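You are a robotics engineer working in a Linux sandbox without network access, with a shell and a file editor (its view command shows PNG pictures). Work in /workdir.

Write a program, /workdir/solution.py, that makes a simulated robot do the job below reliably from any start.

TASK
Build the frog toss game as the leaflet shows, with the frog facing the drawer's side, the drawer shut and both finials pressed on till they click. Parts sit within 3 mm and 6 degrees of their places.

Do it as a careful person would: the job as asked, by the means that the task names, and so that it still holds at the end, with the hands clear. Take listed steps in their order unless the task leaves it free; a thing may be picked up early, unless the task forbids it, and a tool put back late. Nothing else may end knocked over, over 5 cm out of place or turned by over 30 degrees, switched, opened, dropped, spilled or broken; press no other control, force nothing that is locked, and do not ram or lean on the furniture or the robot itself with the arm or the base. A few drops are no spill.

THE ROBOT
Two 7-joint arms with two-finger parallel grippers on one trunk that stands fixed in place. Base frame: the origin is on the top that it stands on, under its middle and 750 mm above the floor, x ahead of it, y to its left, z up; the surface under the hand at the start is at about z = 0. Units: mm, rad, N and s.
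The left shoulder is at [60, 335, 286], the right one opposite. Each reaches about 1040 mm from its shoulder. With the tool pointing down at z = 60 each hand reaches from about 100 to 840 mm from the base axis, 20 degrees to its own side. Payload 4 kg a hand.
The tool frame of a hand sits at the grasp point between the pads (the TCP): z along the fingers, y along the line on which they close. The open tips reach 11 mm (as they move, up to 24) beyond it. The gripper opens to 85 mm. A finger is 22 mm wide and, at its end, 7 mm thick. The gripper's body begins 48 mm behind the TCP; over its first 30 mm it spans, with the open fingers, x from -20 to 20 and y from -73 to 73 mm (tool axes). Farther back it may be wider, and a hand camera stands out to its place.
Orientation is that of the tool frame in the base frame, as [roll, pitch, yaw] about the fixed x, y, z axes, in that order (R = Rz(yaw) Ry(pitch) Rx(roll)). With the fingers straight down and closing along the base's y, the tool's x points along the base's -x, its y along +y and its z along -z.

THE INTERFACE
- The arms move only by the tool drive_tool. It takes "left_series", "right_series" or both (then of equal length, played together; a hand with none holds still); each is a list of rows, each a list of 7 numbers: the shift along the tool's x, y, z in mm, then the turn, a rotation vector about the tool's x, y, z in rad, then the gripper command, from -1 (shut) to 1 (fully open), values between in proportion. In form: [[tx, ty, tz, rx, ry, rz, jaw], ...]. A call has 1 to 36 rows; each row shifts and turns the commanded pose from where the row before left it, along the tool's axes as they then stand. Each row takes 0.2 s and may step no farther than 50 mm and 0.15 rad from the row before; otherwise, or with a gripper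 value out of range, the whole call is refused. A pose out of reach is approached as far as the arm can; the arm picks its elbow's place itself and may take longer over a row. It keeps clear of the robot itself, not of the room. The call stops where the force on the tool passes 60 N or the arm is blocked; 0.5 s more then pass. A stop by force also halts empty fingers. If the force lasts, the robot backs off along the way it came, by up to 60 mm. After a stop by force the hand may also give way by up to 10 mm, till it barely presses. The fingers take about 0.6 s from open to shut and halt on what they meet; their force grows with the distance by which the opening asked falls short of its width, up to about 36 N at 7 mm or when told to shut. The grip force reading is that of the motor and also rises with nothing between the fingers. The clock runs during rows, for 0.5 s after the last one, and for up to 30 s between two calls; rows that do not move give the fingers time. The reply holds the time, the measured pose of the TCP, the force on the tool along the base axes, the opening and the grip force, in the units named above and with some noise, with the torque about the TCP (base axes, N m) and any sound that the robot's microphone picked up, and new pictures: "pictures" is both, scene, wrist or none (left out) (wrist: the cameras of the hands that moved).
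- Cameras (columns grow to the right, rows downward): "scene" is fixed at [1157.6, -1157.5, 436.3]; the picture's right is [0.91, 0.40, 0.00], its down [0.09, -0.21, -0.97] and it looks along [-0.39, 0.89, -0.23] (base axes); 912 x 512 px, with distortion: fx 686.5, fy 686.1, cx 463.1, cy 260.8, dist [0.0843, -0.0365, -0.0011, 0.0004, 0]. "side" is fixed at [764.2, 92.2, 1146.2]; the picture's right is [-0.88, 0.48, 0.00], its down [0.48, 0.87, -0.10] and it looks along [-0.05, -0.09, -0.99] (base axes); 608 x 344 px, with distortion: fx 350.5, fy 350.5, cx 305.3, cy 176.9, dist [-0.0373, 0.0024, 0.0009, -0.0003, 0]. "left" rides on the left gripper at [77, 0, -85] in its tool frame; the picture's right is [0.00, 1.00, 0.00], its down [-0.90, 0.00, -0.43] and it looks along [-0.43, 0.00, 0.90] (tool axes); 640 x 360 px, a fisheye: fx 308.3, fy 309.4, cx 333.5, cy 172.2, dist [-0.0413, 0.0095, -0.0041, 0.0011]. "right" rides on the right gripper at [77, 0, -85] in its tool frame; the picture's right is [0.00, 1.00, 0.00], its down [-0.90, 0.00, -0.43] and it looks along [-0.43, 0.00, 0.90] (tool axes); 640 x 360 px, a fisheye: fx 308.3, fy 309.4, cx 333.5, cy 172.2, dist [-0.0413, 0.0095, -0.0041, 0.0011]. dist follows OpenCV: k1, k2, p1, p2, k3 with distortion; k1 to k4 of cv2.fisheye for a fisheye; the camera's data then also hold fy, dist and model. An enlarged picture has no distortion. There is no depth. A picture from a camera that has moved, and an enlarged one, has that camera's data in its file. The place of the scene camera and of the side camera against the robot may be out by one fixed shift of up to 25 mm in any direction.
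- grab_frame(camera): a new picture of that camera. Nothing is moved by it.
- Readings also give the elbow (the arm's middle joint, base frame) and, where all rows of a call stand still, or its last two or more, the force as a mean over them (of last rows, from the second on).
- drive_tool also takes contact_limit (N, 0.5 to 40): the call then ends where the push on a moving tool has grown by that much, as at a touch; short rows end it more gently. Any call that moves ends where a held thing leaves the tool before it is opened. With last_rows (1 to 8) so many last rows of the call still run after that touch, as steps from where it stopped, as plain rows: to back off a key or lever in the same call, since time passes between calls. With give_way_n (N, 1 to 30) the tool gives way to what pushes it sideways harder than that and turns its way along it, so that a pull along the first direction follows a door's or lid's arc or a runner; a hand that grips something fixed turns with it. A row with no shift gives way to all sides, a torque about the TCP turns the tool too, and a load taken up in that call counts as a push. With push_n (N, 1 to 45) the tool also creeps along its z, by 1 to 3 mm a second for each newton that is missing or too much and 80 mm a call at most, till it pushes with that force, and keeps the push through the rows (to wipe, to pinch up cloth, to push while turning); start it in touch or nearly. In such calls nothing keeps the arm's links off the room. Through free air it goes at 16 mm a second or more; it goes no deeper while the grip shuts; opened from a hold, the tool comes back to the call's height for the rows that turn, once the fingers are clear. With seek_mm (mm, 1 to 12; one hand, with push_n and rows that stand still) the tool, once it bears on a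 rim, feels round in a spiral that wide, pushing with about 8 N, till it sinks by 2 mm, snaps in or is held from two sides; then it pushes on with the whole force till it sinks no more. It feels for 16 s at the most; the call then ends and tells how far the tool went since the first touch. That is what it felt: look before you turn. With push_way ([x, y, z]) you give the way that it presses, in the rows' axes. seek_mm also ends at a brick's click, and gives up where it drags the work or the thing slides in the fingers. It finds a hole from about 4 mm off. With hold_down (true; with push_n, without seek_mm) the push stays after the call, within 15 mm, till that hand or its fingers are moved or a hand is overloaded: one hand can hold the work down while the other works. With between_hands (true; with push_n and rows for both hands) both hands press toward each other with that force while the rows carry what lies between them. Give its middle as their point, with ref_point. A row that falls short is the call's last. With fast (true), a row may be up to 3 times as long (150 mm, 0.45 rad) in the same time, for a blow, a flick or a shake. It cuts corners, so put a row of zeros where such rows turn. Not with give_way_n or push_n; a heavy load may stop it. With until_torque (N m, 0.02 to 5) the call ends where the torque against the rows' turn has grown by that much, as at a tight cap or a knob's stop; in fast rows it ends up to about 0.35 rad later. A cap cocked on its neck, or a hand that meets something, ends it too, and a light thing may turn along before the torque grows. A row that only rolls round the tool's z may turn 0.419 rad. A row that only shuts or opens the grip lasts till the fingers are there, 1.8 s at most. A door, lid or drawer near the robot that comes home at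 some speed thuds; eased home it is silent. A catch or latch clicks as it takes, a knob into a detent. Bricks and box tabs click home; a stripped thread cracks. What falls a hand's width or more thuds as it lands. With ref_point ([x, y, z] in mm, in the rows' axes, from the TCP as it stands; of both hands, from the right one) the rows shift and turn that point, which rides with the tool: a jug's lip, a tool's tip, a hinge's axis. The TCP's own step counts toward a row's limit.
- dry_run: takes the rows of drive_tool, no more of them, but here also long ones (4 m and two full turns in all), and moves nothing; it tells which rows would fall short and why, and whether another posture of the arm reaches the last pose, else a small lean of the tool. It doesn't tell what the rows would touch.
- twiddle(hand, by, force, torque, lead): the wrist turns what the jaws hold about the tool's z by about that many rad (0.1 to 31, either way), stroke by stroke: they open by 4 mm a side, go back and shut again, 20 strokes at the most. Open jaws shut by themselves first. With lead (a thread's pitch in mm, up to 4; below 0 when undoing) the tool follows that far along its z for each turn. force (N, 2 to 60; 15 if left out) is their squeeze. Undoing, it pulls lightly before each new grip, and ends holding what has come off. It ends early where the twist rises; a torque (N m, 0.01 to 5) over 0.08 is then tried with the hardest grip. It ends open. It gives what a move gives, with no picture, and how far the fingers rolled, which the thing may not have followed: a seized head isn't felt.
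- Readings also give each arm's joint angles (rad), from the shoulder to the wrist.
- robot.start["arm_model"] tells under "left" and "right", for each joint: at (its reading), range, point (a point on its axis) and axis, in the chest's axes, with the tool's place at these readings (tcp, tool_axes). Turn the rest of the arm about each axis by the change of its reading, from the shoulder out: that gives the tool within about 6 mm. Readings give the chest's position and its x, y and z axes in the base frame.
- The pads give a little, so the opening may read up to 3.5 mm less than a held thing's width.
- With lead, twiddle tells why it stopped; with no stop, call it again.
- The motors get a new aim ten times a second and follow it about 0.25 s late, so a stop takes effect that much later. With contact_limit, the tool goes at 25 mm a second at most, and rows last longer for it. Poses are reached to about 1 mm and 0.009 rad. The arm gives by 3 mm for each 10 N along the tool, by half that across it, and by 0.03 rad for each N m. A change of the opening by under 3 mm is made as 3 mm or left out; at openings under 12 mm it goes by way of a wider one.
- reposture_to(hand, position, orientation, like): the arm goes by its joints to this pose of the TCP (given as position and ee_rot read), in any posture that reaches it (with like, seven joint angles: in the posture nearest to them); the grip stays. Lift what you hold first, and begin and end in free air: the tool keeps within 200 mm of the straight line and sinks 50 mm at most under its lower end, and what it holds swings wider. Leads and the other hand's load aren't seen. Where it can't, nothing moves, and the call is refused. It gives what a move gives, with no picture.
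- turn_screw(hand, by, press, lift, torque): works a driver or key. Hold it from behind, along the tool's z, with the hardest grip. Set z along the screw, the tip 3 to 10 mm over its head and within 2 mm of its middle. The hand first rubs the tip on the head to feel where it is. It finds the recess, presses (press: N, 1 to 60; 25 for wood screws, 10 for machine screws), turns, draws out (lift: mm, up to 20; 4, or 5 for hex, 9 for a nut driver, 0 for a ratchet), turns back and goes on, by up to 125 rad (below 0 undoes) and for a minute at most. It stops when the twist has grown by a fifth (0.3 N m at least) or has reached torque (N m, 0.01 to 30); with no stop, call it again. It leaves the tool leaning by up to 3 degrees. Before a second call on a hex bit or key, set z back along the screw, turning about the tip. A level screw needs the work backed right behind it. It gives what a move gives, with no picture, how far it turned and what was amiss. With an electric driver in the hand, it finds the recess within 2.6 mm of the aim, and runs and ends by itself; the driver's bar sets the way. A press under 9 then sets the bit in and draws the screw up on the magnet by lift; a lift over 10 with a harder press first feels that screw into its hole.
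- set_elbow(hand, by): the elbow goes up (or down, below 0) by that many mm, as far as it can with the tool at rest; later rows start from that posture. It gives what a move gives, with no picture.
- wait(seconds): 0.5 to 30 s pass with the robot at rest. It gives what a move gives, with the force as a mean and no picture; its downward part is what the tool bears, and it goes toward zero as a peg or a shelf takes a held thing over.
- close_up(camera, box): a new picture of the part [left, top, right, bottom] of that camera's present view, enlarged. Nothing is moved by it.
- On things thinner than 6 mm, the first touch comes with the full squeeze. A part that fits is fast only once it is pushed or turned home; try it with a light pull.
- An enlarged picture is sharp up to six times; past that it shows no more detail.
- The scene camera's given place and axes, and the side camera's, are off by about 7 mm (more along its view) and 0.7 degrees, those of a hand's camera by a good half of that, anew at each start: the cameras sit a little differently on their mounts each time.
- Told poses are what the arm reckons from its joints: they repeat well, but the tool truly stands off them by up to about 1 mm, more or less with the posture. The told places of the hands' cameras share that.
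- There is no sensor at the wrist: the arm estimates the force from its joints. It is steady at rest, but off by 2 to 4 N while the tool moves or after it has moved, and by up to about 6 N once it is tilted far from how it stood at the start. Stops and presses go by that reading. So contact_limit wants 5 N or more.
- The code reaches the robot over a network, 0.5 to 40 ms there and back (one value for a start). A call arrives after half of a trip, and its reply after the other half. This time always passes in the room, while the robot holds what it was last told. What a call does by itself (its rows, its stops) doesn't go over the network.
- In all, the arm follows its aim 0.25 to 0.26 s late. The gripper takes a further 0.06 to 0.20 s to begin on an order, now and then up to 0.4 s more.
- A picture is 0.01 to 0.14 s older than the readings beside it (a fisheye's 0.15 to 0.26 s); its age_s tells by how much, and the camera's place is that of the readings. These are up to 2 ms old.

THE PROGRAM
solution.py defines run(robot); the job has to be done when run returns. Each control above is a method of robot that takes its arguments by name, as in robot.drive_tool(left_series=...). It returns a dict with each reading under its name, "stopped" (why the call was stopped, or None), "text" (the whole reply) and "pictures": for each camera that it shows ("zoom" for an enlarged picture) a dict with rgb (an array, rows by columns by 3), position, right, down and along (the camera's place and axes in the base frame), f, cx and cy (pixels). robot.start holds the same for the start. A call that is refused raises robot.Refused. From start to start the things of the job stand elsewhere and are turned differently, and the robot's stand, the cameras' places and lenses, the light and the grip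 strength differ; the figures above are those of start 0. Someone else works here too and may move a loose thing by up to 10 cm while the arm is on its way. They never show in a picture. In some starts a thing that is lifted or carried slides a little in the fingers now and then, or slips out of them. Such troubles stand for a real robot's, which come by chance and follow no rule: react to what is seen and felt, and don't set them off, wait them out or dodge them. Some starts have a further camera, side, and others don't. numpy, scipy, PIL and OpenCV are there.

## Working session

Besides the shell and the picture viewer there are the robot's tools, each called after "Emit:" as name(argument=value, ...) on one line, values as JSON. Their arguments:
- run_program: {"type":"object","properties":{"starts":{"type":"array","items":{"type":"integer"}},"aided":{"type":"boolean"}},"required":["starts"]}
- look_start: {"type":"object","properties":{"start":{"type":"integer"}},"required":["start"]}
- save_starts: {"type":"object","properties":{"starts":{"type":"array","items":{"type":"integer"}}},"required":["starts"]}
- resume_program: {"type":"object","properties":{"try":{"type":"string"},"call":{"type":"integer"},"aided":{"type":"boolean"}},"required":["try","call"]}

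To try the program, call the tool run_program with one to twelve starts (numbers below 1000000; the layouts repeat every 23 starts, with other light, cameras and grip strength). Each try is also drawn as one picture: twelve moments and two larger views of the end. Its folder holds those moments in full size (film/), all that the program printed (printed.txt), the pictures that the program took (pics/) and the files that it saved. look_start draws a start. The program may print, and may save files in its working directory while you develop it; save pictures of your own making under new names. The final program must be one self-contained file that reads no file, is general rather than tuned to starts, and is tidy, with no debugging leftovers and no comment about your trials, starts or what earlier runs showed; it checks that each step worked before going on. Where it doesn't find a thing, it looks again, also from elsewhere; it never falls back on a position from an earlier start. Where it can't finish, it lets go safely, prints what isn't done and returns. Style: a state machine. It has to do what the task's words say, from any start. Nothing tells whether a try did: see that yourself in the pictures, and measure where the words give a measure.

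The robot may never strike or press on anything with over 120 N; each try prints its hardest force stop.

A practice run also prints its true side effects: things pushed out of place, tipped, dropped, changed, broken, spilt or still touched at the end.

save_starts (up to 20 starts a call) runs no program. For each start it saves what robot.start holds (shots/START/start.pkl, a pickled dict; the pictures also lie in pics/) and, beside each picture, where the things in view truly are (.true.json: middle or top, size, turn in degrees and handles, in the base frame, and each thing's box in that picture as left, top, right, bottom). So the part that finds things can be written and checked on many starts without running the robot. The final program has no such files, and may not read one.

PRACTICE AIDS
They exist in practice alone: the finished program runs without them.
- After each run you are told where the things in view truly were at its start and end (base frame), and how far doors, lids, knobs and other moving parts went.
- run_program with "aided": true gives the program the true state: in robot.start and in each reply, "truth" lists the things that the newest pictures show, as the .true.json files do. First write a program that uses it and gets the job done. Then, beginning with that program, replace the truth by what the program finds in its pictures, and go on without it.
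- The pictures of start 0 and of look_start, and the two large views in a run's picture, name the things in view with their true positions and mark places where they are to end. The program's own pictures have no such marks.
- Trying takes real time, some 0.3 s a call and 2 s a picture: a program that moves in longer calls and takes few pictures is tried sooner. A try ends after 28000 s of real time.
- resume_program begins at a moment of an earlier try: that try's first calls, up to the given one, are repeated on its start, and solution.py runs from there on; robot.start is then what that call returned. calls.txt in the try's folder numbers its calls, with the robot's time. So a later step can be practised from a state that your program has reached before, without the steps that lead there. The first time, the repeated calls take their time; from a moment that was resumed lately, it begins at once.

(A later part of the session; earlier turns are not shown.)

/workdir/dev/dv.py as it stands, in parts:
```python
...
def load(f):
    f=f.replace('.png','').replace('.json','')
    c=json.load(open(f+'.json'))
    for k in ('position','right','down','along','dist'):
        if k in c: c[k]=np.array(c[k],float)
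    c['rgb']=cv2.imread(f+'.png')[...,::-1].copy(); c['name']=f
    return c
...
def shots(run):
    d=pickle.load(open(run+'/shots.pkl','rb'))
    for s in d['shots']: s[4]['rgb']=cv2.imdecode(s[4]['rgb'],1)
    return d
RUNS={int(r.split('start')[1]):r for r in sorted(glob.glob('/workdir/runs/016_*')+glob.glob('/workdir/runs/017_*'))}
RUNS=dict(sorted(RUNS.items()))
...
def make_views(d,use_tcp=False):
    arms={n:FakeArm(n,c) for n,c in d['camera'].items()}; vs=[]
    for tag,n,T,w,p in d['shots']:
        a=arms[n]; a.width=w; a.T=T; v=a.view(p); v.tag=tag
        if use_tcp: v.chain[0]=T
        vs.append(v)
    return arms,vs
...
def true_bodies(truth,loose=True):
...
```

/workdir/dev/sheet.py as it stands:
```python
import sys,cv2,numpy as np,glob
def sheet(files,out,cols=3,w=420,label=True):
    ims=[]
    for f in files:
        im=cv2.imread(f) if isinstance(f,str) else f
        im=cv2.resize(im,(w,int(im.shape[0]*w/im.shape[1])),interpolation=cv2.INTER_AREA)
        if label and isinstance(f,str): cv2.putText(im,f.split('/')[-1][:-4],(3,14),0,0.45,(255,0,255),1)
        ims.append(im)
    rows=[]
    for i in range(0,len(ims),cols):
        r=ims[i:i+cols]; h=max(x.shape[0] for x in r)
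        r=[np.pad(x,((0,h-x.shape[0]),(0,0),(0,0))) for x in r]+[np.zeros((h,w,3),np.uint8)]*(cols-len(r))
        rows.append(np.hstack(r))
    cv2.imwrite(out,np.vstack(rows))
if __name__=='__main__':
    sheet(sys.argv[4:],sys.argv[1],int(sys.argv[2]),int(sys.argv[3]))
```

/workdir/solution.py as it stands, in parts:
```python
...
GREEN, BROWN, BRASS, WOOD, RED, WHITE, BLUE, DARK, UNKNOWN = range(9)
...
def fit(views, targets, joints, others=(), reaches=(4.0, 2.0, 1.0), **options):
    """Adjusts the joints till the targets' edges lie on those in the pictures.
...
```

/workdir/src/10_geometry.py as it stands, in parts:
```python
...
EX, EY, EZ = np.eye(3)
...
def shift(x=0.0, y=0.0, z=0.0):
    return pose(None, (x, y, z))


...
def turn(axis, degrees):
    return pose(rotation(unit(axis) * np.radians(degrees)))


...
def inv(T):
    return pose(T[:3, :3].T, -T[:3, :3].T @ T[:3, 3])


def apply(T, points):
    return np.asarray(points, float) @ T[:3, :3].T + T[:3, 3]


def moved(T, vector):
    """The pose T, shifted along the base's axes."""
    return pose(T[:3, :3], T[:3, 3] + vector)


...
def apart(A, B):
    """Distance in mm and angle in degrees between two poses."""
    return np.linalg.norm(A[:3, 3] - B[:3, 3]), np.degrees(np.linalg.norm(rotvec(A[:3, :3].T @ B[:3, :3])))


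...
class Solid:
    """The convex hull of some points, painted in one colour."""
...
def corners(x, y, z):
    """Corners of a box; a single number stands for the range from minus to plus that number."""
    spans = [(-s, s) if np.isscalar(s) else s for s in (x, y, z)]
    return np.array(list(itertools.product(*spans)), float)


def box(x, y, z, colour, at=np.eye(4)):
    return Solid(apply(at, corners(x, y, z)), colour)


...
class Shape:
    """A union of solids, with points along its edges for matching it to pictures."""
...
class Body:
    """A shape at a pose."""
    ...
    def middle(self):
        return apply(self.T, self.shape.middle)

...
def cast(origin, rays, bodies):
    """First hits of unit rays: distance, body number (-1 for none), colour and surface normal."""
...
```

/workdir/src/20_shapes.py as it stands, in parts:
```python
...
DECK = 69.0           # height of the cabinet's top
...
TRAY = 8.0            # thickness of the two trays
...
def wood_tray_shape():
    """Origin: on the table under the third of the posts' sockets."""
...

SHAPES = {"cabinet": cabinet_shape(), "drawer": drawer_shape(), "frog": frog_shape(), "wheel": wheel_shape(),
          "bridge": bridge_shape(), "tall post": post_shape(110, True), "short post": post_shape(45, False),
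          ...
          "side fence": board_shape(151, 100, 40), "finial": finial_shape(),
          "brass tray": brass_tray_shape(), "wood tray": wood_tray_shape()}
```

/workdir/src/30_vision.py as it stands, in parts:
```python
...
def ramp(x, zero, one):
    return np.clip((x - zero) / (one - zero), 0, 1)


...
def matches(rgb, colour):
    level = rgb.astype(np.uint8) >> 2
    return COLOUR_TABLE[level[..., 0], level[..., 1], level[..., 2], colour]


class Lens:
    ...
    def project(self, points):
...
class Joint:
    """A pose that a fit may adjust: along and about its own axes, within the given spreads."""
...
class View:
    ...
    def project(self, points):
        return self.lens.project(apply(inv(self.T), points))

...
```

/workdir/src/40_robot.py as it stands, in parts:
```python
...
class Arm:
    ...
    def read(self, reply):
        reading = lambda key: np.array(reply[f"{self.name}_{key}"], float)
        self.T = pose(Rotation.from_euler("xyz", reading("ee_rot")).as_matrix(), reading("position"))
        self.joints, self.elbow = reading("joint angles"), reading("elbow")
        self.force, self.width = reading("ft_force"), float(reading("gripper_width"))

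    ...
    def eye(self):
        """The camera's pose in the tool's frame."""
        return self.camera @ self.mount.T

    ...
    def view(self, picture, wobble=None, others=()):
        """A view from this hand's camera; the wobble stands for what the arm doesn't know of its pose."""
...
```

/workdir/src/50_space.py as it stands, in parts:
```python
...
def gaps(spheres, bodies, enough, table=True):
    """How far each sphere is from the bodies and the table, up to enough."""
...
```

View /workdir/view/a.png

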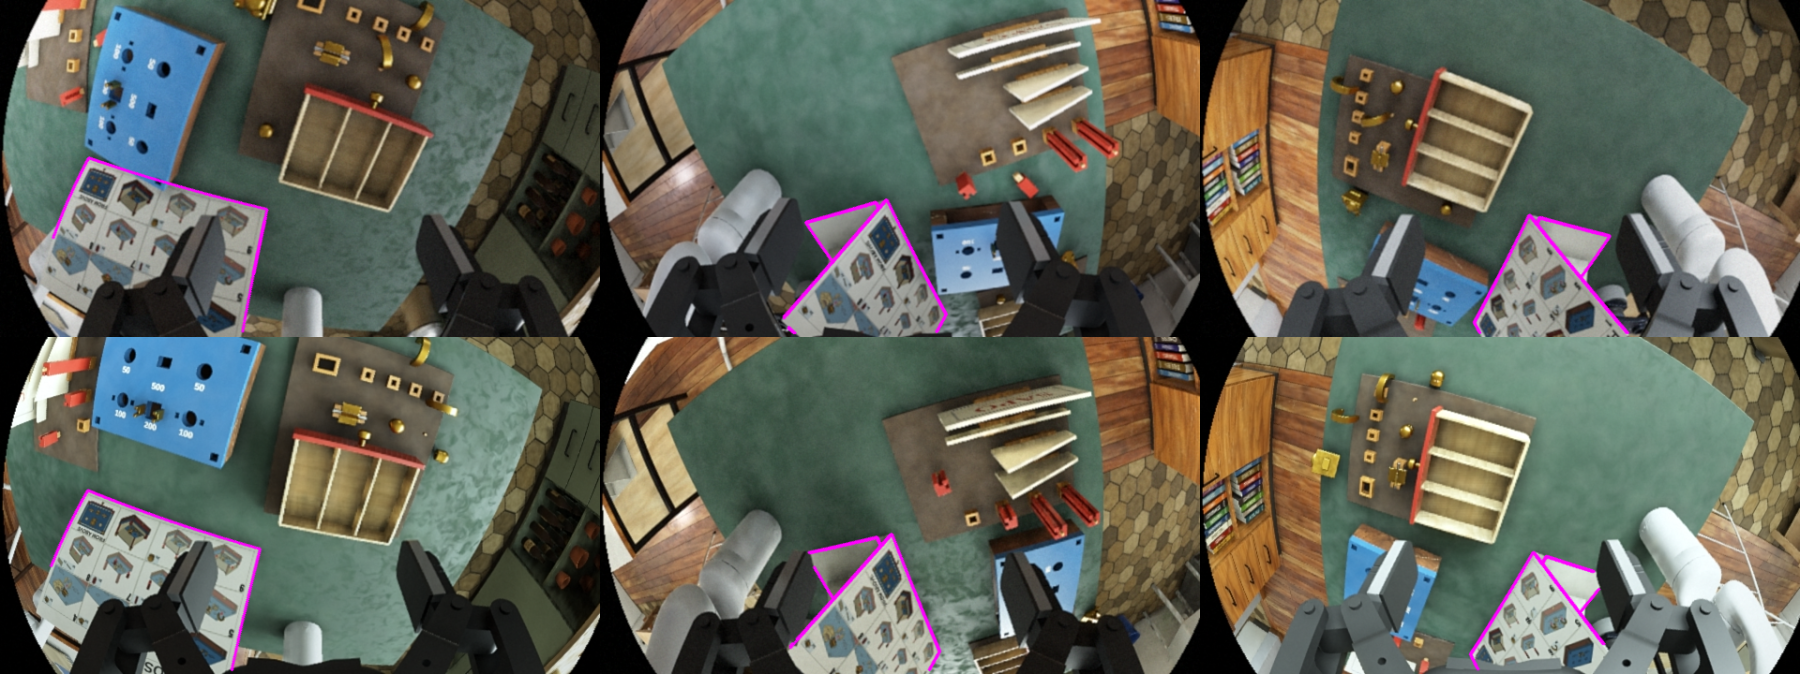

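```bash
cd /workdir && python3 - <<'E'
p='src/20_shapes.py'; s=open(p).read()
s=s.replace('''SHAPES = {''','''def leaflet_shape():
    """Origin: at the middle of its front edge; it leans back toward +y."""
    sheet = [(x, y + k, z) for x in (-210.5, 210.5) for y, z in ((0, 3.5), (150, 266)) for k in (0, 3)]
    prop = [(x, y, z) for x in (-120, 120) for y, z in ((4, 3), (152, 264), (190, 3))]
    return Shape([box(210.5, (0, 193), (0, 3.5), WHITE), Solid(sheet, UNKNOWN), Solid(prop, WHITE)], 5.0)


SHAPES = {''')
s=s.replace('''"wood tray": wood_tray_shape()}''','''"wood tray": wood_tray_shape(), "leaflet": leaflet_shape()}

# The parts, the largest of each colour first: colour, number, and the turns that leave the shape as it is
HALF_TURN = [np.eye(4), turn(EZ, 180)]
KINDS = {"back board": (WHITE, 1, HALF_TURN), "side fence": (WHITE, 2, [np.eye(4)]), "front rail": (WHITE, 1, HALF_TURN),
         "tall post": (RED, 2, [np.eye(4)]), "short post": (RED, 2, [np.eye(4)]), "frog": (BRASS, 1, [np.eye(4)]),
         "wheel": (BRASS, 1, [A @ turn(EX, a) for A in HALF_TURN for a in (0, 90, 180, 270)]),
         "bridge": (BRASS, 2, HALF_TURN), "finial": (BRASS, 2, [turn(EZ, a) for a in range(0, 360, 15)])}

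# What the trays' holders are made for, in the trays' frames
HOLDERS = {"brass tray": [("wheel", shift(0, 0, 30.3) @ turn(EX, 15))],
           "wood tray": [("tall post", shift(x, 0, 25) @ turn(EZ, 90)) for x in (0, 65)]
           + [("side fence", shift(10, y, TRAY)) for y in (69, 111)]
           + [("front rail", shift(-25, 153, TRAY)), ("back board", shift(-25, 195, TRAY))]}''')
open(p,'w').write(s)
E
cat > src/35_finding.py <<'E'


# --------------------------------------------------------------------------------------
# Finding things: the large ones in views from above, the small ones as lumps of their colour
# --------------------------------------------------------------------------------------

CELL = 6.0
CHART = np.stack(np.meshgrid(np.arange(-60, 1000, CELL), np.arange(-780, 780, CELL), indexing="ij"), -1)
GOOD_FIT = 0.6


class Backdrop:
    """What one view shows of the known bodies, worked out on a coarse grid of its pixels."""

    def __init__(self, view, bodies):
        self.view, self.T = view, view.T
        self.stride = 4 if view.lens.model == "fisheye" else 6
        pixels = np.stack(np.meshgrid(*[np.arange(0.0, n + self.stride, self.stride) for n in view.lens.size]), -1)
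        rays = view.lens.rays(pixels).reshape(-1, 3) @ self.T[:3, :3].T
        depth, _, colour, _ = cast(self.T[:3, 3], rays, bodies + view.robot_parts)
        depth, self.colour = depth.reshape(pixels.shape[:2]), colour.reshape(pixels.shape[:2])
        self.depth = np.minimum(ndimage.maximum_filter(depth, 2) + 1, ndimage.minimum_filter(depth, 3) + 15)

    def evidence(self, points, colour):
        """For each point: whether the view shows it, how well it matches the colour, and whether
        what lies behind it might look the same."""
        local = apply(inv(self.T), points)
        pixels = self.view.lens.project(local)
        seen = self.view.lens.inside(pixels)
        pixels = np.where(seen[:, None], pixels, 0)
        cell, pixel = tuple(np.rint(pixels / self.stride).astype(int).T[::-1]), np.rint(pixels).astype(int)
        seen &= np.linalg.norm(local, axis=1) < self.depth[cell]
        doubtful = ndimage.binary_dilation(CONFUSABLE[colour][self.colour], np.ones((3, 3)))[cell]
        return seen, matches(self.view.smooth[pixel[:, 1], pixel[:, 0]], colour), doubtful


def top_view(backdrops, colour, z, unseen=0.0):
    """A chart of how well the level z matches the colour, as a mean over the views."""
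    points = np.c_[CHART.reshape(-1, 2), np.full(CHART[..., 0].size, z)]
    total, count = 0.3 * unseen, 0.3
    for backdrop in backdrops:
        seen, match, _ = backdrop.evidence(points, colour)
        total, count = total + seen * ramp(match, 0.4, 0.9), count + seen
    return (total / count).reshape(CHART.shape[:2]).astype(np.float32)


def chart_places(layers, count, turns=range(0, 360, 4)):
    """The best poses of a pattern. A layer is a chart and rectangles (x, y, weight), the later over the earlier."""
    reach = int(max(np.abs(corners(x, y, 0)).max() for _, patches in layers for x, y, _ in patches) * 1.42 / CELL) + 1
    offsets = np.stack(np.meshgrid(*[np.arange(-reach, reach + 1) * CELL] * 2, indexing="ij"), -1)
    scores = np.zeros((len(turns),) + CHART.shape[:2], np.float32)
    for k, degrees in enumerate(turns):
        local = offsets @ turn(EZ, degrees)[:2, :2]
        for chart, patches in layers:
            kernel, free = np.zeros(local.shape[:2], np.float32), True
            for x, y, weight in patches[::-1]:
                low, high = corners(x, y, 0)[[0, -1], :2]
                inside = ((local >= low) & (local <= high)).all(-1) & free
                kernel[inside], free = weight / max(inside.sum(), 1), free & ~inside
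            scores[k] += cv2.filter2D(chart, -1, kernel, borderType=cv2.BORDER_CONSTANT)
    places = []
    for _ in range(count):
        k, i, j = np.unravel_index(scores.argmax(), scores.shape)
        places.append(shift(*CHART[i, j]) @ turn(EZ, turns[k]))
        alike = np.abs((np.array(turns) - turns[k] + 180) % 360 - 180) < 25
        scores[alike, max(i - 7, 0):i + 8, max(j - 7, 0):j + 8] = -9
    return places


def settle(views, name, guesses, spreads, others, reaches, **options):
    """The best fit of a shape from several first guesses: its body, and the share of its edges found."""
    results = []
    for T in guesses:
        body, joint = Body(SHAPES[name], T, name), Joint(T @ shift(*SHAPES[name].middle), *spreads)
        share = fit(views, [(body, [joint, shift(*-SHAPES[name].middle)])], [joint], others, reaches, **options)[0]
        results.append((body, share))
    return max(results, key=lambda result: result[1])


FLAT = ((10, 10, 0.2), (0.02, 0.02, 3))


def find_cabinet(views):
    blue = top_view([Backdrop(view, []) for view in views], BLUE, DECK)
    places = chart_places([(blue, [(150, 115, -1), (130, 95, 1)])], 1, range(0, 180, 3))
    return settle(views, "cabinet", [places[0] @ flip for flip in HALF_TURN], FLAT, [], (10, 6, 3))


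def find_table(green):
    """The table's top: the rectangle round the largest green region of a chart."""
    labels, _ = ndimage.label(ndimage.binary_opening(green > 0.3, iterations=2))
    region = labels == np.bincount(labels[labels > 0]).argmax()
    (x, y), (length, width), degrees = cv2.minAreaRect(CHART[region].astype(np.float32))
    return Body(Shape([box(length / 2, width / 2, (-20, 0), GREEN)], 1e3), shift(x, y) @ turn(EZ, degrees), "table")


def find_leaflet(views, backdrops, green, others):
    white = top_view(backdrops, WHITE, 0)
    places = chart_places([(green, [(240, (-30, 80), 1), (210, (0, 150), -1)]), (white, [(210, (0, 150), 0.7)])], 2)
    return settle(views, "leaflet", places, FLAT, others, (14, 8, 4), outline_only=True)


def find_drawer(views, backdrops, others):
    red, wood = top_view(backdrops, RED, 35), top_view(backdrops, WOOD, 12) + top_view(backdrops, WHITE, 12) / 2
    places = chart_places([(red, [(130, (-30, 30), -0.7), (105, (-12, 4), 1.5)]),
                           (np.minimum(wood, 0.7), [(130, (-40, 180), -1), (100, (0, 150), 1)])], 2)
    return settle(views, "drawer", [moved(T, 6 * EZ) for T in places], ((10, 10, 4), (0.5, 0.5, 3)), others, (12, 7, 3))


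def find_tray(views, backdrops, name, green, others):
    """A tray, by its outline and its holders."""
    shape = SHAPES[name]
    x, y = zip(shape.solids[0].low[:2], shape.solids[0].high[:2])
    rim = [np.add(ends, (-24, 24)) for ends in (x, y)]
    holders = [(*zip(s.low[:2], s.high[:2]), 0.1) for s in shape.solids if s.colour == WOOD and s.radius > 14][:6]
    layers = [(top_view(backdrops, BROWN, TRAY, 0.4), [(*rim, -1), (x, y, 1)]), (green, [(*rim, 0.7), (x, y, -1.5)]),
              (top_view(backdrops, WOOD, 20), holders)]
    places = chart_places(layers, 4, range(0, 360, 3))
    return settle(views, name, places, FLAT, others, (10, 6, 3), most=120)
E
cd dev; cat > d1.py <<'E'
from dv import *
ims=[]
for st in map(int,sys.argv[1:]):
    d=shots(RUNS[st]); arms,vs=make_views(d); sv=[v for v in vs if v.tag=='survey']; TB={b.name:b for b in true_bodies(d['truth'])}
    t0=time.time()
    def rep(b,s):
        global t0
        print(f'  {b.name} {s:.2f}',np.round(apart(b.T,TB[b.name].T),1) if b.name in TB else b.T[:2,3],f'{time.time()-t0:.1f}s',end=';'); t0=time.time()
    print(st,end='')
    c,s=find_cabinet(sv); rep(c,s)
    C=Joint(c.T,*FLAT); ms=[a.mount for a in arms.values()]
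    fit(sv,[(c,[C])],[C]+ms,[],(8,5,3)); s=fit(sv,[(c,[C])],[C]+ms+[v.wobble for v in sv],[],(2,))[0]; rep(c,s)
    bd=[Backdrop(v,[c]) for v in sv]; green=top_view(bd,GREEN,0); tb=find_table(green); rep(tb,0); print(tb.shape.high[:2]*2,end='')
    g=ramp(top_view(bd,GREEN,0,0.15),0,0.4); B=[tb,c]
    l,s=find_leaflet(sv,bd,g,B); rep(l,s); B.append(l)
    dr,s=find_drawer(sv,bd,B); rep(dr,s); B.append(dr)
    bd=[Backdrop(v,B) for v in sv]; g=ramp(top_view(bd,GREEN,0,0.15),0,0.4)
    for n in('brass tray','wood tray'):
        t,s=find_tray(sv,bd,n,g,B); rep(t,s); B.append(t)
    print()
E
python3 d1.py 1 3 6 8 9 > /tmp/o1 & python3 d1.py 15 17 18 19 20; wait; cat /tmp/o1
```

```text
15  cabinet 0.47 [6.1 1. ] 0.6s;  cabinet 0.81 [0.4 0.3] 0.2s;  table 0.00 [ 323.5  -175.87] 0.2s;[ 848.73 1297.68]  leaflet 0.66 [ 252.57 -131.53] 0.9s;  drawer 0.84 [1.1 0.2] 0.9s;  brass tray 0.76 [2.2 0. ] 1.8s;  wood tray 0.48 [0.6 0.4] 1.8s;
17  cabinet 0.47 [  2.7 180. ] 0.6s;  cabinet 0.67 [  0.6 179.9] 0.3s;  table 0.00 [333.  48.] 0.1s;[1296.  786.]  leaflet 0.59 [257.05  34.36] 1.0s;  drawer 0.68 [1.6 0.5] 0.9s;  brass tray 0.74 [0.3 0.5] 1.8s;  wood tray 0.48 [0.5 0.2] 1.7s;
18  cabinet 0.49 [2.9 0. ] 0.7s;  cabinet 0.77 [0.3 0.5] 0.4s;  table 0.00 [360.  -3.] 0.2s;[1302.  840.]  leaflet 0.63 [308.76 -38.18] 0.9s;  drawer 0.83 [0.3 0.4] 1.0s;  brass tray 0.70 [1.  0.4] 1.9s;  wood tray 0.56 [0.9 0.2] 1.9s;
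19  cabinet 0.39 [1.8 2.1] 0.7s;  cabinet 0.83 [1.2 0.2] 0.4s;  table 0.00 [360.   0.] 0.1s;[ 840. 1308.]  leaflet 0.61 [308.22  22.21] 0.9s;  drawer 0.80 [2.4 0.5] 1.0s;  brass tray 0.79 [1.  0.4] 1.9s;  wood tray 0.53 [1.4 0.3] 1.8s;
20  cabinet 0.43 [0.9 0.1] 0.6s;  cabinet 0.82 [0.5 0.2] 0.3s;  table 0.00 [360.  51.] 0.1s;[1302.  840.]  leaflet 0.62 [309.21  13.71] 0.8s;  drawer 0.76 [1.  0.1] 1.0s;  brass tray 0.79 [0.5 0.4] 1.8s;  wood tray 0.54 [0.4 0.7] 1.8s;
1  cabinet 0.62 [1.6 0.7] 0.7s;  cabinet 0.77 [1.  0.4] 0.3s;  table 0.00 [333.  -3.] 0.1s;[ 786. 1302.]  leaflet 0.60 [264.38  33.9 ] 0.9s;  drawer 0.78 [0.3 0.3] 1.0s;  brass tray 0.70 [0.9 0.1] 1.8s;  wood tray 0.58 [0.7 0.3] 1.8s;
3  cabinet 0.53 [1.8 0.4] 0.7s;  cabinet 0.81 [0.7 0. ] 0.3s;  table 0.00 [360.  51.] 0.2s;[ 840. 1302.]  leaflet 0.62 [309.17 -56.25] 0.9s;  drawer 0.75 [1.8 0.6] 0.9s;  brass tray 0.73 [0.3 0.6] 1.8s;  wood tray 0.56 [1.  0.3] 1.7s;
6  cabinet 0.38 [0.5 1.6] 0.8s;  cabinet 0.70 [0.6 0. ] 0.5s;  table 0.00 [360.  -6.] 0.1s;[ 840. 1308.]  leaflet 0.57 [311.43 -61.49] 0.9s;  drawer 0.76 [0.7 0.3] 1.1s;  brass tray 0.74 [0.7 0.4] 1.9s;  wood tray 0.50 [0.4 0.6] 1.9s;
8  cabinet 0.50 [1.7 0.7] 0.8s;  cabinet 0.81 [0.3 0. ] 0.4s;  table 0.00 [360.  -0.] 0.2s;[ 840. 1308.]  leaflet 0.21 [ 491.16 -431.96] 0.9s;  drawer 0.84 [1.8 0.5] 0.9s;  brass tray 0.78 [0.5 0.4] 1.9s;  wood tray 0.54 [0.5 0.2] 1.7s;
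9  cabinet 0.58 [2.4 0.1] 0.7s;  cabinet 0.83 [1.5 0.1] 0.4s;  table 0.00 [360.  48.] 0.2s;[1296.  840.]  leaflet 0.60 [337.73  19.32] 0.9s;  drawer 0.75 [1.4 0.3] 1.0s;  brass tray 0.77 [1.6 0.1] 1.8s;  wood tray 0.50 [0.5 0.6] 1.7s;
```

```bash
cd /workdir && python3 - <<'E'
p='src/35_finding.py'; s=open(p).read()
s=s.replace('''def find_cabinet(views):
    blue = top_view([Backdrop(view, []) for view in views], BLUE, DECK)
    places = chart_places([(blue, [(150, 115, -1), (130, 95, 1)])], 1, range(0, 180, 3))
    return settle(views, "cabinet", [places[0] @ flip for flip in HALF_TURN], FLAT, [], (10, 6, 3))
''','''def find_cabinet(views):
    """The cabinet. Matching it in all the views also tells how the cameras sit on their mounts."""
    blue = top_view([Backdrop(view, []) for view in views], BLUE, DECK)
    T = chart_places([(blue, [(150, 115, -1), (130, 95, 1)])], 1, range(0, 180, 3))[0]
    mounts = list({view.arm.mount for view in views})
    for _ in range(2):
        joint = Joint(T, *FLAT)
        fit(views, [(Body(SHAPES["cabinet"], T), [joint])], [joint] + mounts, [], (10, 7, 5, 3))
        cabinet, share = settle(views, "cabinet", [joint.T @ flip for flip in HALF_TURN], FLAT, [], (3, 2))
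        T = cabinet.T
    return cabinet, share
''')
s=s.replace("(white, [(210, (0, 150), 0.7)])], 2)","(white, [(210, (0, 150), 0.7)])], 3)")
s+='''

def coloured_space(backdrops, points, colour, bodies):
    """For points in space: how well the views agree that something of this colour is there (0 to 1)."""
    alive, support, objection = np.arange(len(points)), np.zeros(len(points)), np.zeros(len(points))
    for backdrop in backdrops:
        seen, match, doubtful = backdrop.evidence(points[alive], colour)
        weight = seen * (1.0 if backdrop.view.lens.model == "fisheye" else 3.0)
        support[alive] += weight * np.where(doubtful, 0.2 * match, match ** 2)
        objection[alive] += weight * ramp(match, 0.45, 0.1)
        alive = alive[objection[alive] < 4]
    alive = alive[gaps(np.c_[points[alive], np.zeros(len(alive))], bodies, 2, table=False) > 0.5]
    score = np.zeros(len(points))
    score[alive] = support[alive] / (support[alive] + 3 * objection[alive] + 0.6)
    return score


def lattice(low, high, spacing):
    return np.stack(np.meshgrid(*[np.arange(a, b, spacing) for a, b in zip(low, high)], indexing="ij"), -1)


class Lump:
    """Something of one colour whose kind and pose aren't known yet."""

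    def __init__(self, points, colour):
        self.points, self.colour, self.views = points, colour, []
        self.middle = (points.min(0) + points.max(0)) / 2
        self.size = np.linalg.norm(np.ptp(points, axis=0)) + 6
        low, high = points.min(0) - 4, points.max(0) + 4
        self.body = Body(Shape([box(*zip(low * [1, 1, 0], high), UNKNOWN)], 1e3), np.eye(4), "lump")


def find_lumps(backdrops, colour, bodies, table, low, high, spacing=4.0):
    """Lumps of a colour over the table within a box, the largest first."""
    points = lattice(low, high, spacing)
    over = (np.abs(apply(inv(table.T), points)[..., :2]) < table.shape.high[:2] + 10).all(-1)
    filled = np.zeros(over.shape, bool)
    filled[over] = coloured_space(backdrops, points[over], colour, bodies) > 0.5
    labels, _ = ndimage.label(ndimage.binary_dilation(filled), np.ones((3, 3, 3)))
    groups = [points[where][filled[where] & (labels[where] == k + 1)] for k, where in enumerate(ndimage.find_objects(labels))]
    groups.sort(key=len, reverse=True)
    return [Lump(group, colour) for group in groups if len(group) * spacing ** 3 > 600]
'''
open(p,'w').write(s)
E
cd dev; cat >> dv.py <<'E'

def world(st,verbose=False):
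    d=shots(RUNS[st]); arms,vs=make_views(d); sv=[v for v in vs if v.tag=='survey']
    c,s=find_cabinet(sv); S=[s]
    bd=[Backdrop(v,[c]) for v in sv]; tb=find_table(top_view(bd,GREEN,0)); B=[tb,c]
    dr,s=find_drawer(sv,bd,B); B.append(dr); S.append(s)
    bd=[Backdrop(v,B) for v in sv]; g=ramp(top_view(bd,GREEN,0,0.15),0,0.4)
    l,s=find_leaflet(sv,bd,g,B); B.append(l); S.append(s)
    for n in('brass tray','wood tray'):
        t,s=find_tray(sv,bd,n,g,B); B.append(t); S.append(s)
    H=[Body(SHAPES[k],t.T@T,k) for t in B[-2:] for k,T in HOLDERS[t.name]]
    js=[Joint(b.T,*FLAT) for b in (c,B[-2],B[-1])]
    tg=[(c,[js[0]]),(B[-2],[js[1]]),(B[-1],[js[2]])]+[(h,[js[2],inv(js[2].T)@h.T]) for h in H[1:]]
    S+=fit(sv+[v for v in vs if v.tag.startswith('cab')],tg,js+[a.mount for a in arms.values()]+[v.wobble for v in sv],B+H,(3,2),most=100)
    for h in H:
        b,s=settle(sv,h.name,[h.T],(1.5,2),[x for x in B+H if x is not h],(3,2)); h.T=b.T; S.append(s)
    if verbose: print(st,np.array(S))
    return d,arms,vs,sv,B+H
def cached_world(st):
    f=f'/workdir/view/w{st}.pkl'
    if not os.path.exists(f):
        d,arms,vs,sv,B=world(st,True); pickle.dump(([(b.name,b.T,b.shape.high) for b in B],{n:a.mount.T for n,a in arms.items()}),open(f,'wb'))
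    L,M=pickle.load(open(f,'rb')); d=shots(RUNS[st]); arms,vs=make_views(d)
    for n in M: arms[n].mount.T=M[n]
    B=[Body(SHAPES[n] if n!='table' else Shape([box(h[0],h[1],(-20,0),GREEN)],1e3),T,n) for n,T,h in L]
    return d,arms,vs,[v for v in vs if v.tag=='survey'],B
E
cat > d2.py <<'E'
from dv import *
for st in map(int,sys.argv[1:]):
    d,arms,vs,sv,B=cached_world(st); t0=time.time()
    bd=[Backdrop(v,B) for v in sv]; t1=time.time()
    for col,names in((BRASS,('brass bridge','brass frog','finial')),(RED,('short post',)),(WHITE,())):
        L=find_lumps(bd,col,B[1:],B[0],(200,-700,2),(900,700,75))
        T=[t for t in d['truth'] if t['name'] in names]; out=[]
        for l in L:
            near=[t['name'].split()[-1][:3] for t in T if np.linalg.norm(l.points-t['centre'],axis=1).min()<20]
            out.append(f"{len(l.points)}/{l.size:.0f}:{'+'.join(near) or l.middle.astype(int)}")
        print('   ',st,' '.join(out[:12]),f'({len(L)})',f'{time.time()-t1:.1f}s'); t1=time.time()
E
python3 d2.py 1 3 6 8 9 > /tmp/o1 & python3 d2.py 15 17 18 19 20; wait; cat /tmp/o1
```

```text
15 [0.81 0.83 0.66 0.75 0.47 0.81 0.76 0.78 0.84 0.9  0.7  0.72 0.85 0.71 0.68 0.79 0.88 0.74 0.74 0.88 0.62]
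    15 1654/117:fro 369/109:bri 353/82:bri 224/90:[304 184  46] 218/122:[260 346  56] 177/67:[ 702 -178   42] 150/53:fin 139/69:fin 61/50:[216 124  60] 37/64:[212 270  70] 21/76:[318 300  62] 20/50:[306 216  62] (19) 5.6s
    15 731/105:pos 579/81:pos 376/209:[ 680 -276   42] 97/54:[432 226  52] 93/57:[384 186  52] (5) 5.5s
    15 18887/357:[ 636 -340   44] 7226/367:[268 200  42] 2237/323:[ 298 -196   40] 1360/236:[380 172  42] 796/191:[358 260  42] 637/121:[ 656 -148   28] 584/99:[ 280 -384   34] 341/114:[328 308  50] 235/130:[262 348  52] 92/68:[250 -24  68] 42/37:[ 832 -120   68] 34/46:[ 886 -170   64] (19) 5.4s
17 [0.73 0.68 0.58 0.73 0.49 0.72 0.77 0.71 0.83 0.83 0.79 0.78 0.76 0.74 0.66 0.78 0.8  0.76 0.8  0.78 0.72]
    17 1648/124:fro 998/158:[ 432 -318   44] 861/149:[ 430 -206   38] 650/161:[ 430 -254   44] 530/113:bri+fin 255/91:bri 144/52:fin 67/60:[ 560 -238   42] 64/50:[528 242  26] 54/49:[544 424  60] 41/46:[470 246  28] 26/37:[ 626 -324   26] (16) 6.8s
    17 984/115:pos 690/84:pos 63/66:[ 516 -332   52] 50/56:[646 242  52] 27/79:[ 514 -236   46] (5) 3.7s
    17 6939/438:[252  34  40] 1020/283:[ 430 -276   50] 124/72:[ 562 -274   48] 97/267:[526 -36  40] 77/80:[ 558 -328   42] 69/71:[ 548 -384   22] 65/159:[544 398  38] 41/97:[632 350  64] 38/95:[638 306  60] 21/35:[ 624 -406   36] 20/36:[ 478 -392   14] 12/60:[ 478 -300   40] (15) 4.2s
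18 [0.77 0.82 0.62 0.7  0.55 0.8  0.76 0.8  0.87 0.87 0.85 0.86 0.81 0.81 0.68 0.84 0.83 0.85 0.84 0.81 0.83]
    18 2262/138:fro 1024/153:bri+fin 667/196:[ 770 -146   38] 568/316:[626 632  44] 416/95:bri 259/72:[ 578 -308   44] 236/115:[768 232  38] 205/65:fin 157/103:[764  -6  44] 143/98:[770 330  38] 136/76:[770  52  52] 78/93:[620 330  38] (27) 4.0s
    18 655/94:pos 609/88:pos 281/213:[ 538 -342   54] 69/55:[626 214  54] 45/49:[688 220  56] (5) 3.3s
    18 5152/436:[296 -38  40] 2986/286:[ 456 -356   44] 1242/136:[432 352  40] 1037/164:[462 252  42] 196/234:[594 356  46] 150/70:[ 496 -422   30] 99/162:[632 320  58] 62/66:[528 260  34] 59/42:[ 510 -354   24] 55/89:[666 276  60] 53/53:[524 312  26] 17/49:[422 300  30] (12) 5.1s
19 [0.82 0.81 0.6  0.78 0.53 0.84 0.8  0.73 0.87 0.85 0.78 0.81 0.86 0.76 0.76 0.85 0.85 0.79 0.84 0.86 0.73]
    19 2316/127:fro 351/87:bri 325/85:bri 171/63:[ 586 -276   44] 168/49:fin 124/49:fin 38/86:[ 438 -332   36] 33/51:[ 648 -220   28] 16/29:[444 312  52] 14/35:[550 406  64] 13/37:[ 414 -226   58] (11) 4.9s
    19 677/85:pos 608/72:pos 84/140:[ 542 -334   52] 73/58:[600 228  54] 54/52:[660 224  54] 10/41:[ 540 -216   44] (6) 4.1s
    19 6581/434:[294  24  40] 1983/267:[ 460 -310   44] 159/232:[584 372  38] 89/158:[614 334  60] 84/193:[ 564 -122   40] 44/70:[ 472 -244   64] 39/100:[648 286  58] 33/36:[ 512 -368   24] 18/25:[ 774 -456   68] 17/70:[754 140  48] 16/32:[ 782 -518   12] 11/23:[ 562 -466   16] (12) 5.5s
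20 [0.82 0.75 0.62 0.78 0.53 0.82 0.79 0.81 0.88 0.89 0.8  0.75 0.88 0.77 0.73 0.86 0.84 0.81 0.73 0.87 0.75]
    20 1616/114:fro 356/88:bri 310/85:bri 176/63:[ 612 -232   42] 163/72:[574 174  22] 142/43:fin 117/46:fin 36/43:[ 674 -184   32] 17/40:[574 440  64] 12/56:[618 440  62] (10) 3.1s
    20 667/86:pos 562/85:pos 193/169:[ 548 -328   50] 50/45:[630 264  60] 28/53:[692 264  52] 10/37:[ 554 -224   50] (6) 3.3s
    20 15636/402:[570 348  42] 3931/433:[298  16  40] 455/267:[ 468 -308   52] 215/110:[ 476 -274   48] 140/129:[760 142  38] 107/196:[598 444  60] 95/90:[676 370  62] 92/257:[656 680  10] 52/35:[562 194  14] 14/80:[520 -56  52] 10/20:[ 468 -232   70] (11) 5.5s
1 [0.76 0.77 0.58 0.7  0.59 0.77 0.72 0.77 0.88 0.87 0.79 0.82 0.8  0.8  0.73 0.84 0.83 0.81 0.83 0.8  0.78]
    1 1561/106:fro 367/88:bri 276/155:[ 430 -288   48] 254/134:[ 432 -242   42] 244/84:bri 190/67:[ 566 -276   44] 166/51:fin 141/49:fin 50/69:[528 398  60] 33/37:[430 300  48] 30/50:[ 478 -388   52] 23/33:[ 628 -328   20] (21) 5.2s
    1 732/90:pos 601/77:pos 134/156:[ 518 -318   52] 56/50:[640 210  56] 52/49:[582 218  58] (5) 5.5s
    1 4611/434:[252  36  40] 2661/216:[ 590 -388   38] 1277/285:[ 434 -318   42] 171/226:[576 362  36] 128/270:[406 -90  46] 85/163:[604 320  58] 56/57:[ 620 -242   42] 49/37:[ 586 -344   22] 43/93:[636 274  58] 28/37:[ 678 -454   16] 22/47:[ 424 -298   66] 10/25:[ 642 -240   60] (12) 4.8s
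3 [0.8  0.73 0.6  0.72 0.55 0.81 0.78 0.79 0.88 0.86 0.81 0.83 0.89 0.79 0.72 0.84 0.81 0.82 0.82 0.87 0.75]
    3 1527/126:fro 307/92:bri 302/94:bri 145/62:fin 134/45:fin 81/55:[ 606 -220   46] 35/76:[574 434  66] 19/41:[ 668 -172   32] 13/21:[474 284  64] 12/28:[536 250  30] (10) 7.3s
    3 611/96:pos 603/83:pos 98/124:[ 560 -290   52] 53/50:[596 258  56] 27/60:[ 560 -190   48] 25/47:[660 250  58] (6) 5.1s
    3 15141/265:[ 478 -250   44] 4993/275:[426 346  42] 3571/437:[290 -50  42] 343/87:[498 352  30] 280/228:[580 400  42] 83/80:[516 310  40] 79/98:[642 358  58] 75/59:[682 -68  36] 75/93:[758 150  44] 67/92:[644 314  60] 62/122:[776 640  14] 55/39:[ 632 -310   20] (26) 5.0s
6 [0.69 0.76 0.55 0.72 0.49 0.73 0.77 0.74 0.85 0.86 0.78 0.82 0.71 0.81 0.79 0.81 0.85 0.8  0.83 0.74 0.8 ]
    6 1163/168:[ 482 -348   44] 1118/117:fro 422/143:[ 484 -242   44] 293/95:bri 270/101:bri 203/65:[ 614 -274   44] 201/75:fin 156/54:fin 46/48:[ 674 -226   34] 27/70:[ 490 -260   66] 15/26:[476 206  28] 15/20:[532 208  30] (13) 6.2s
    6 771/92:pos 692/85:pos 214/196:[ 566 -310   52] 96/63:[592 212  52] 57/60:[654 214  52] 14/35:[474 354  14] (6) 3.5s
    6 7696/270:[ 634 -324   42] 4940/438:[292 -58  40] 1867/285:[ 486 -318   42] 295/83:[ 772 -466   44] 123/232:[572 360  32] 122/142:[648 -58  28] 117/162:[608 324  58] 88/54:[ 500 -490   20] 68/75:[ 702 -426   30] 43/71:[ 750 -240   40] 31/67:[ 648 -230   52] 28/91:[644 276  60] (18) 3.5s
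8 [0.8  0.79 0.41 0.75 0.55 0.79 0.76 0.77 0.84 0.86 0.76 0.8  0.87 0.76 0.67 0.8  0.81 0.8  0.79 0.88 0.8 ]
    8 1837/123:fro 425/101:bri 349/99:bri 184/62:[ 586 -274   42] 136/55:fin 126/58:fin 37/32:[ 648 -290   30] 23/43:[ 650 -224   32] (8) 5.7s
    8 582/83:pos 561/83:pos 170/212:[ 540 -298   54] 125/60:[706 252  52] 53/49:[650 242  58] (5) 3.3s
    8 17751/268:[ 458 -300   44] 9321/385:[276 -70  38] 4297/209:[482 318  42] 291/79:[ 678 -302   28] 230/124:[270 130  18] 181/216:[602 380  32] 160/147:[636 348  60] 125/227:[590 646   8] 102/72:[ 614 -222   54] 80/55:[ 674 -360   22] 78/55:[ 772 -458   62] 66/65:[212 126  68] (30) 3.2s
9 [0.83 0.75 0.59 0.76 0.51 0.81 0.77 0.73 0.88 0.87 0.83 0.82 0.79 0.78 0.72 0.86 0.84 0.77 0.81 0.78 0.75]
    9 2202/127:fro 1601/234:[ 484 -256   44] 859/154:bri+bri 222/60:fin 151/65:[ 614 -226   44] 135/60:[570 294  36] 135/55:[ 676 -174   34] 128/49:fin 117/97:[632 464  28] 60/53:[510 304  24] 28/60:[560 488  62] 25/42:[660 146   8] (18) 5.2s
    9 728/84:pos 636/91:pos 227/196:[ 568 -258   52] 37/55:[620 286  54] 28/26:[482 174  10] 22/42:[682 272  58] (6) 3.7s
    9 3518/434:[318  16  40] 1296/265:[ 486 -258   44] 171/184:[616 476  50] 87/220:[632 438  34] 68/56:[688 -70  36] 28/71:[704 384  60] 27/81:[694 342  60] 23/39:[ 748 -188   24] 19/39:[ 680 -366   24] 15/31:[466 -22  54] 12/26:[ 762 -170   46] (11) 2.4s
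```

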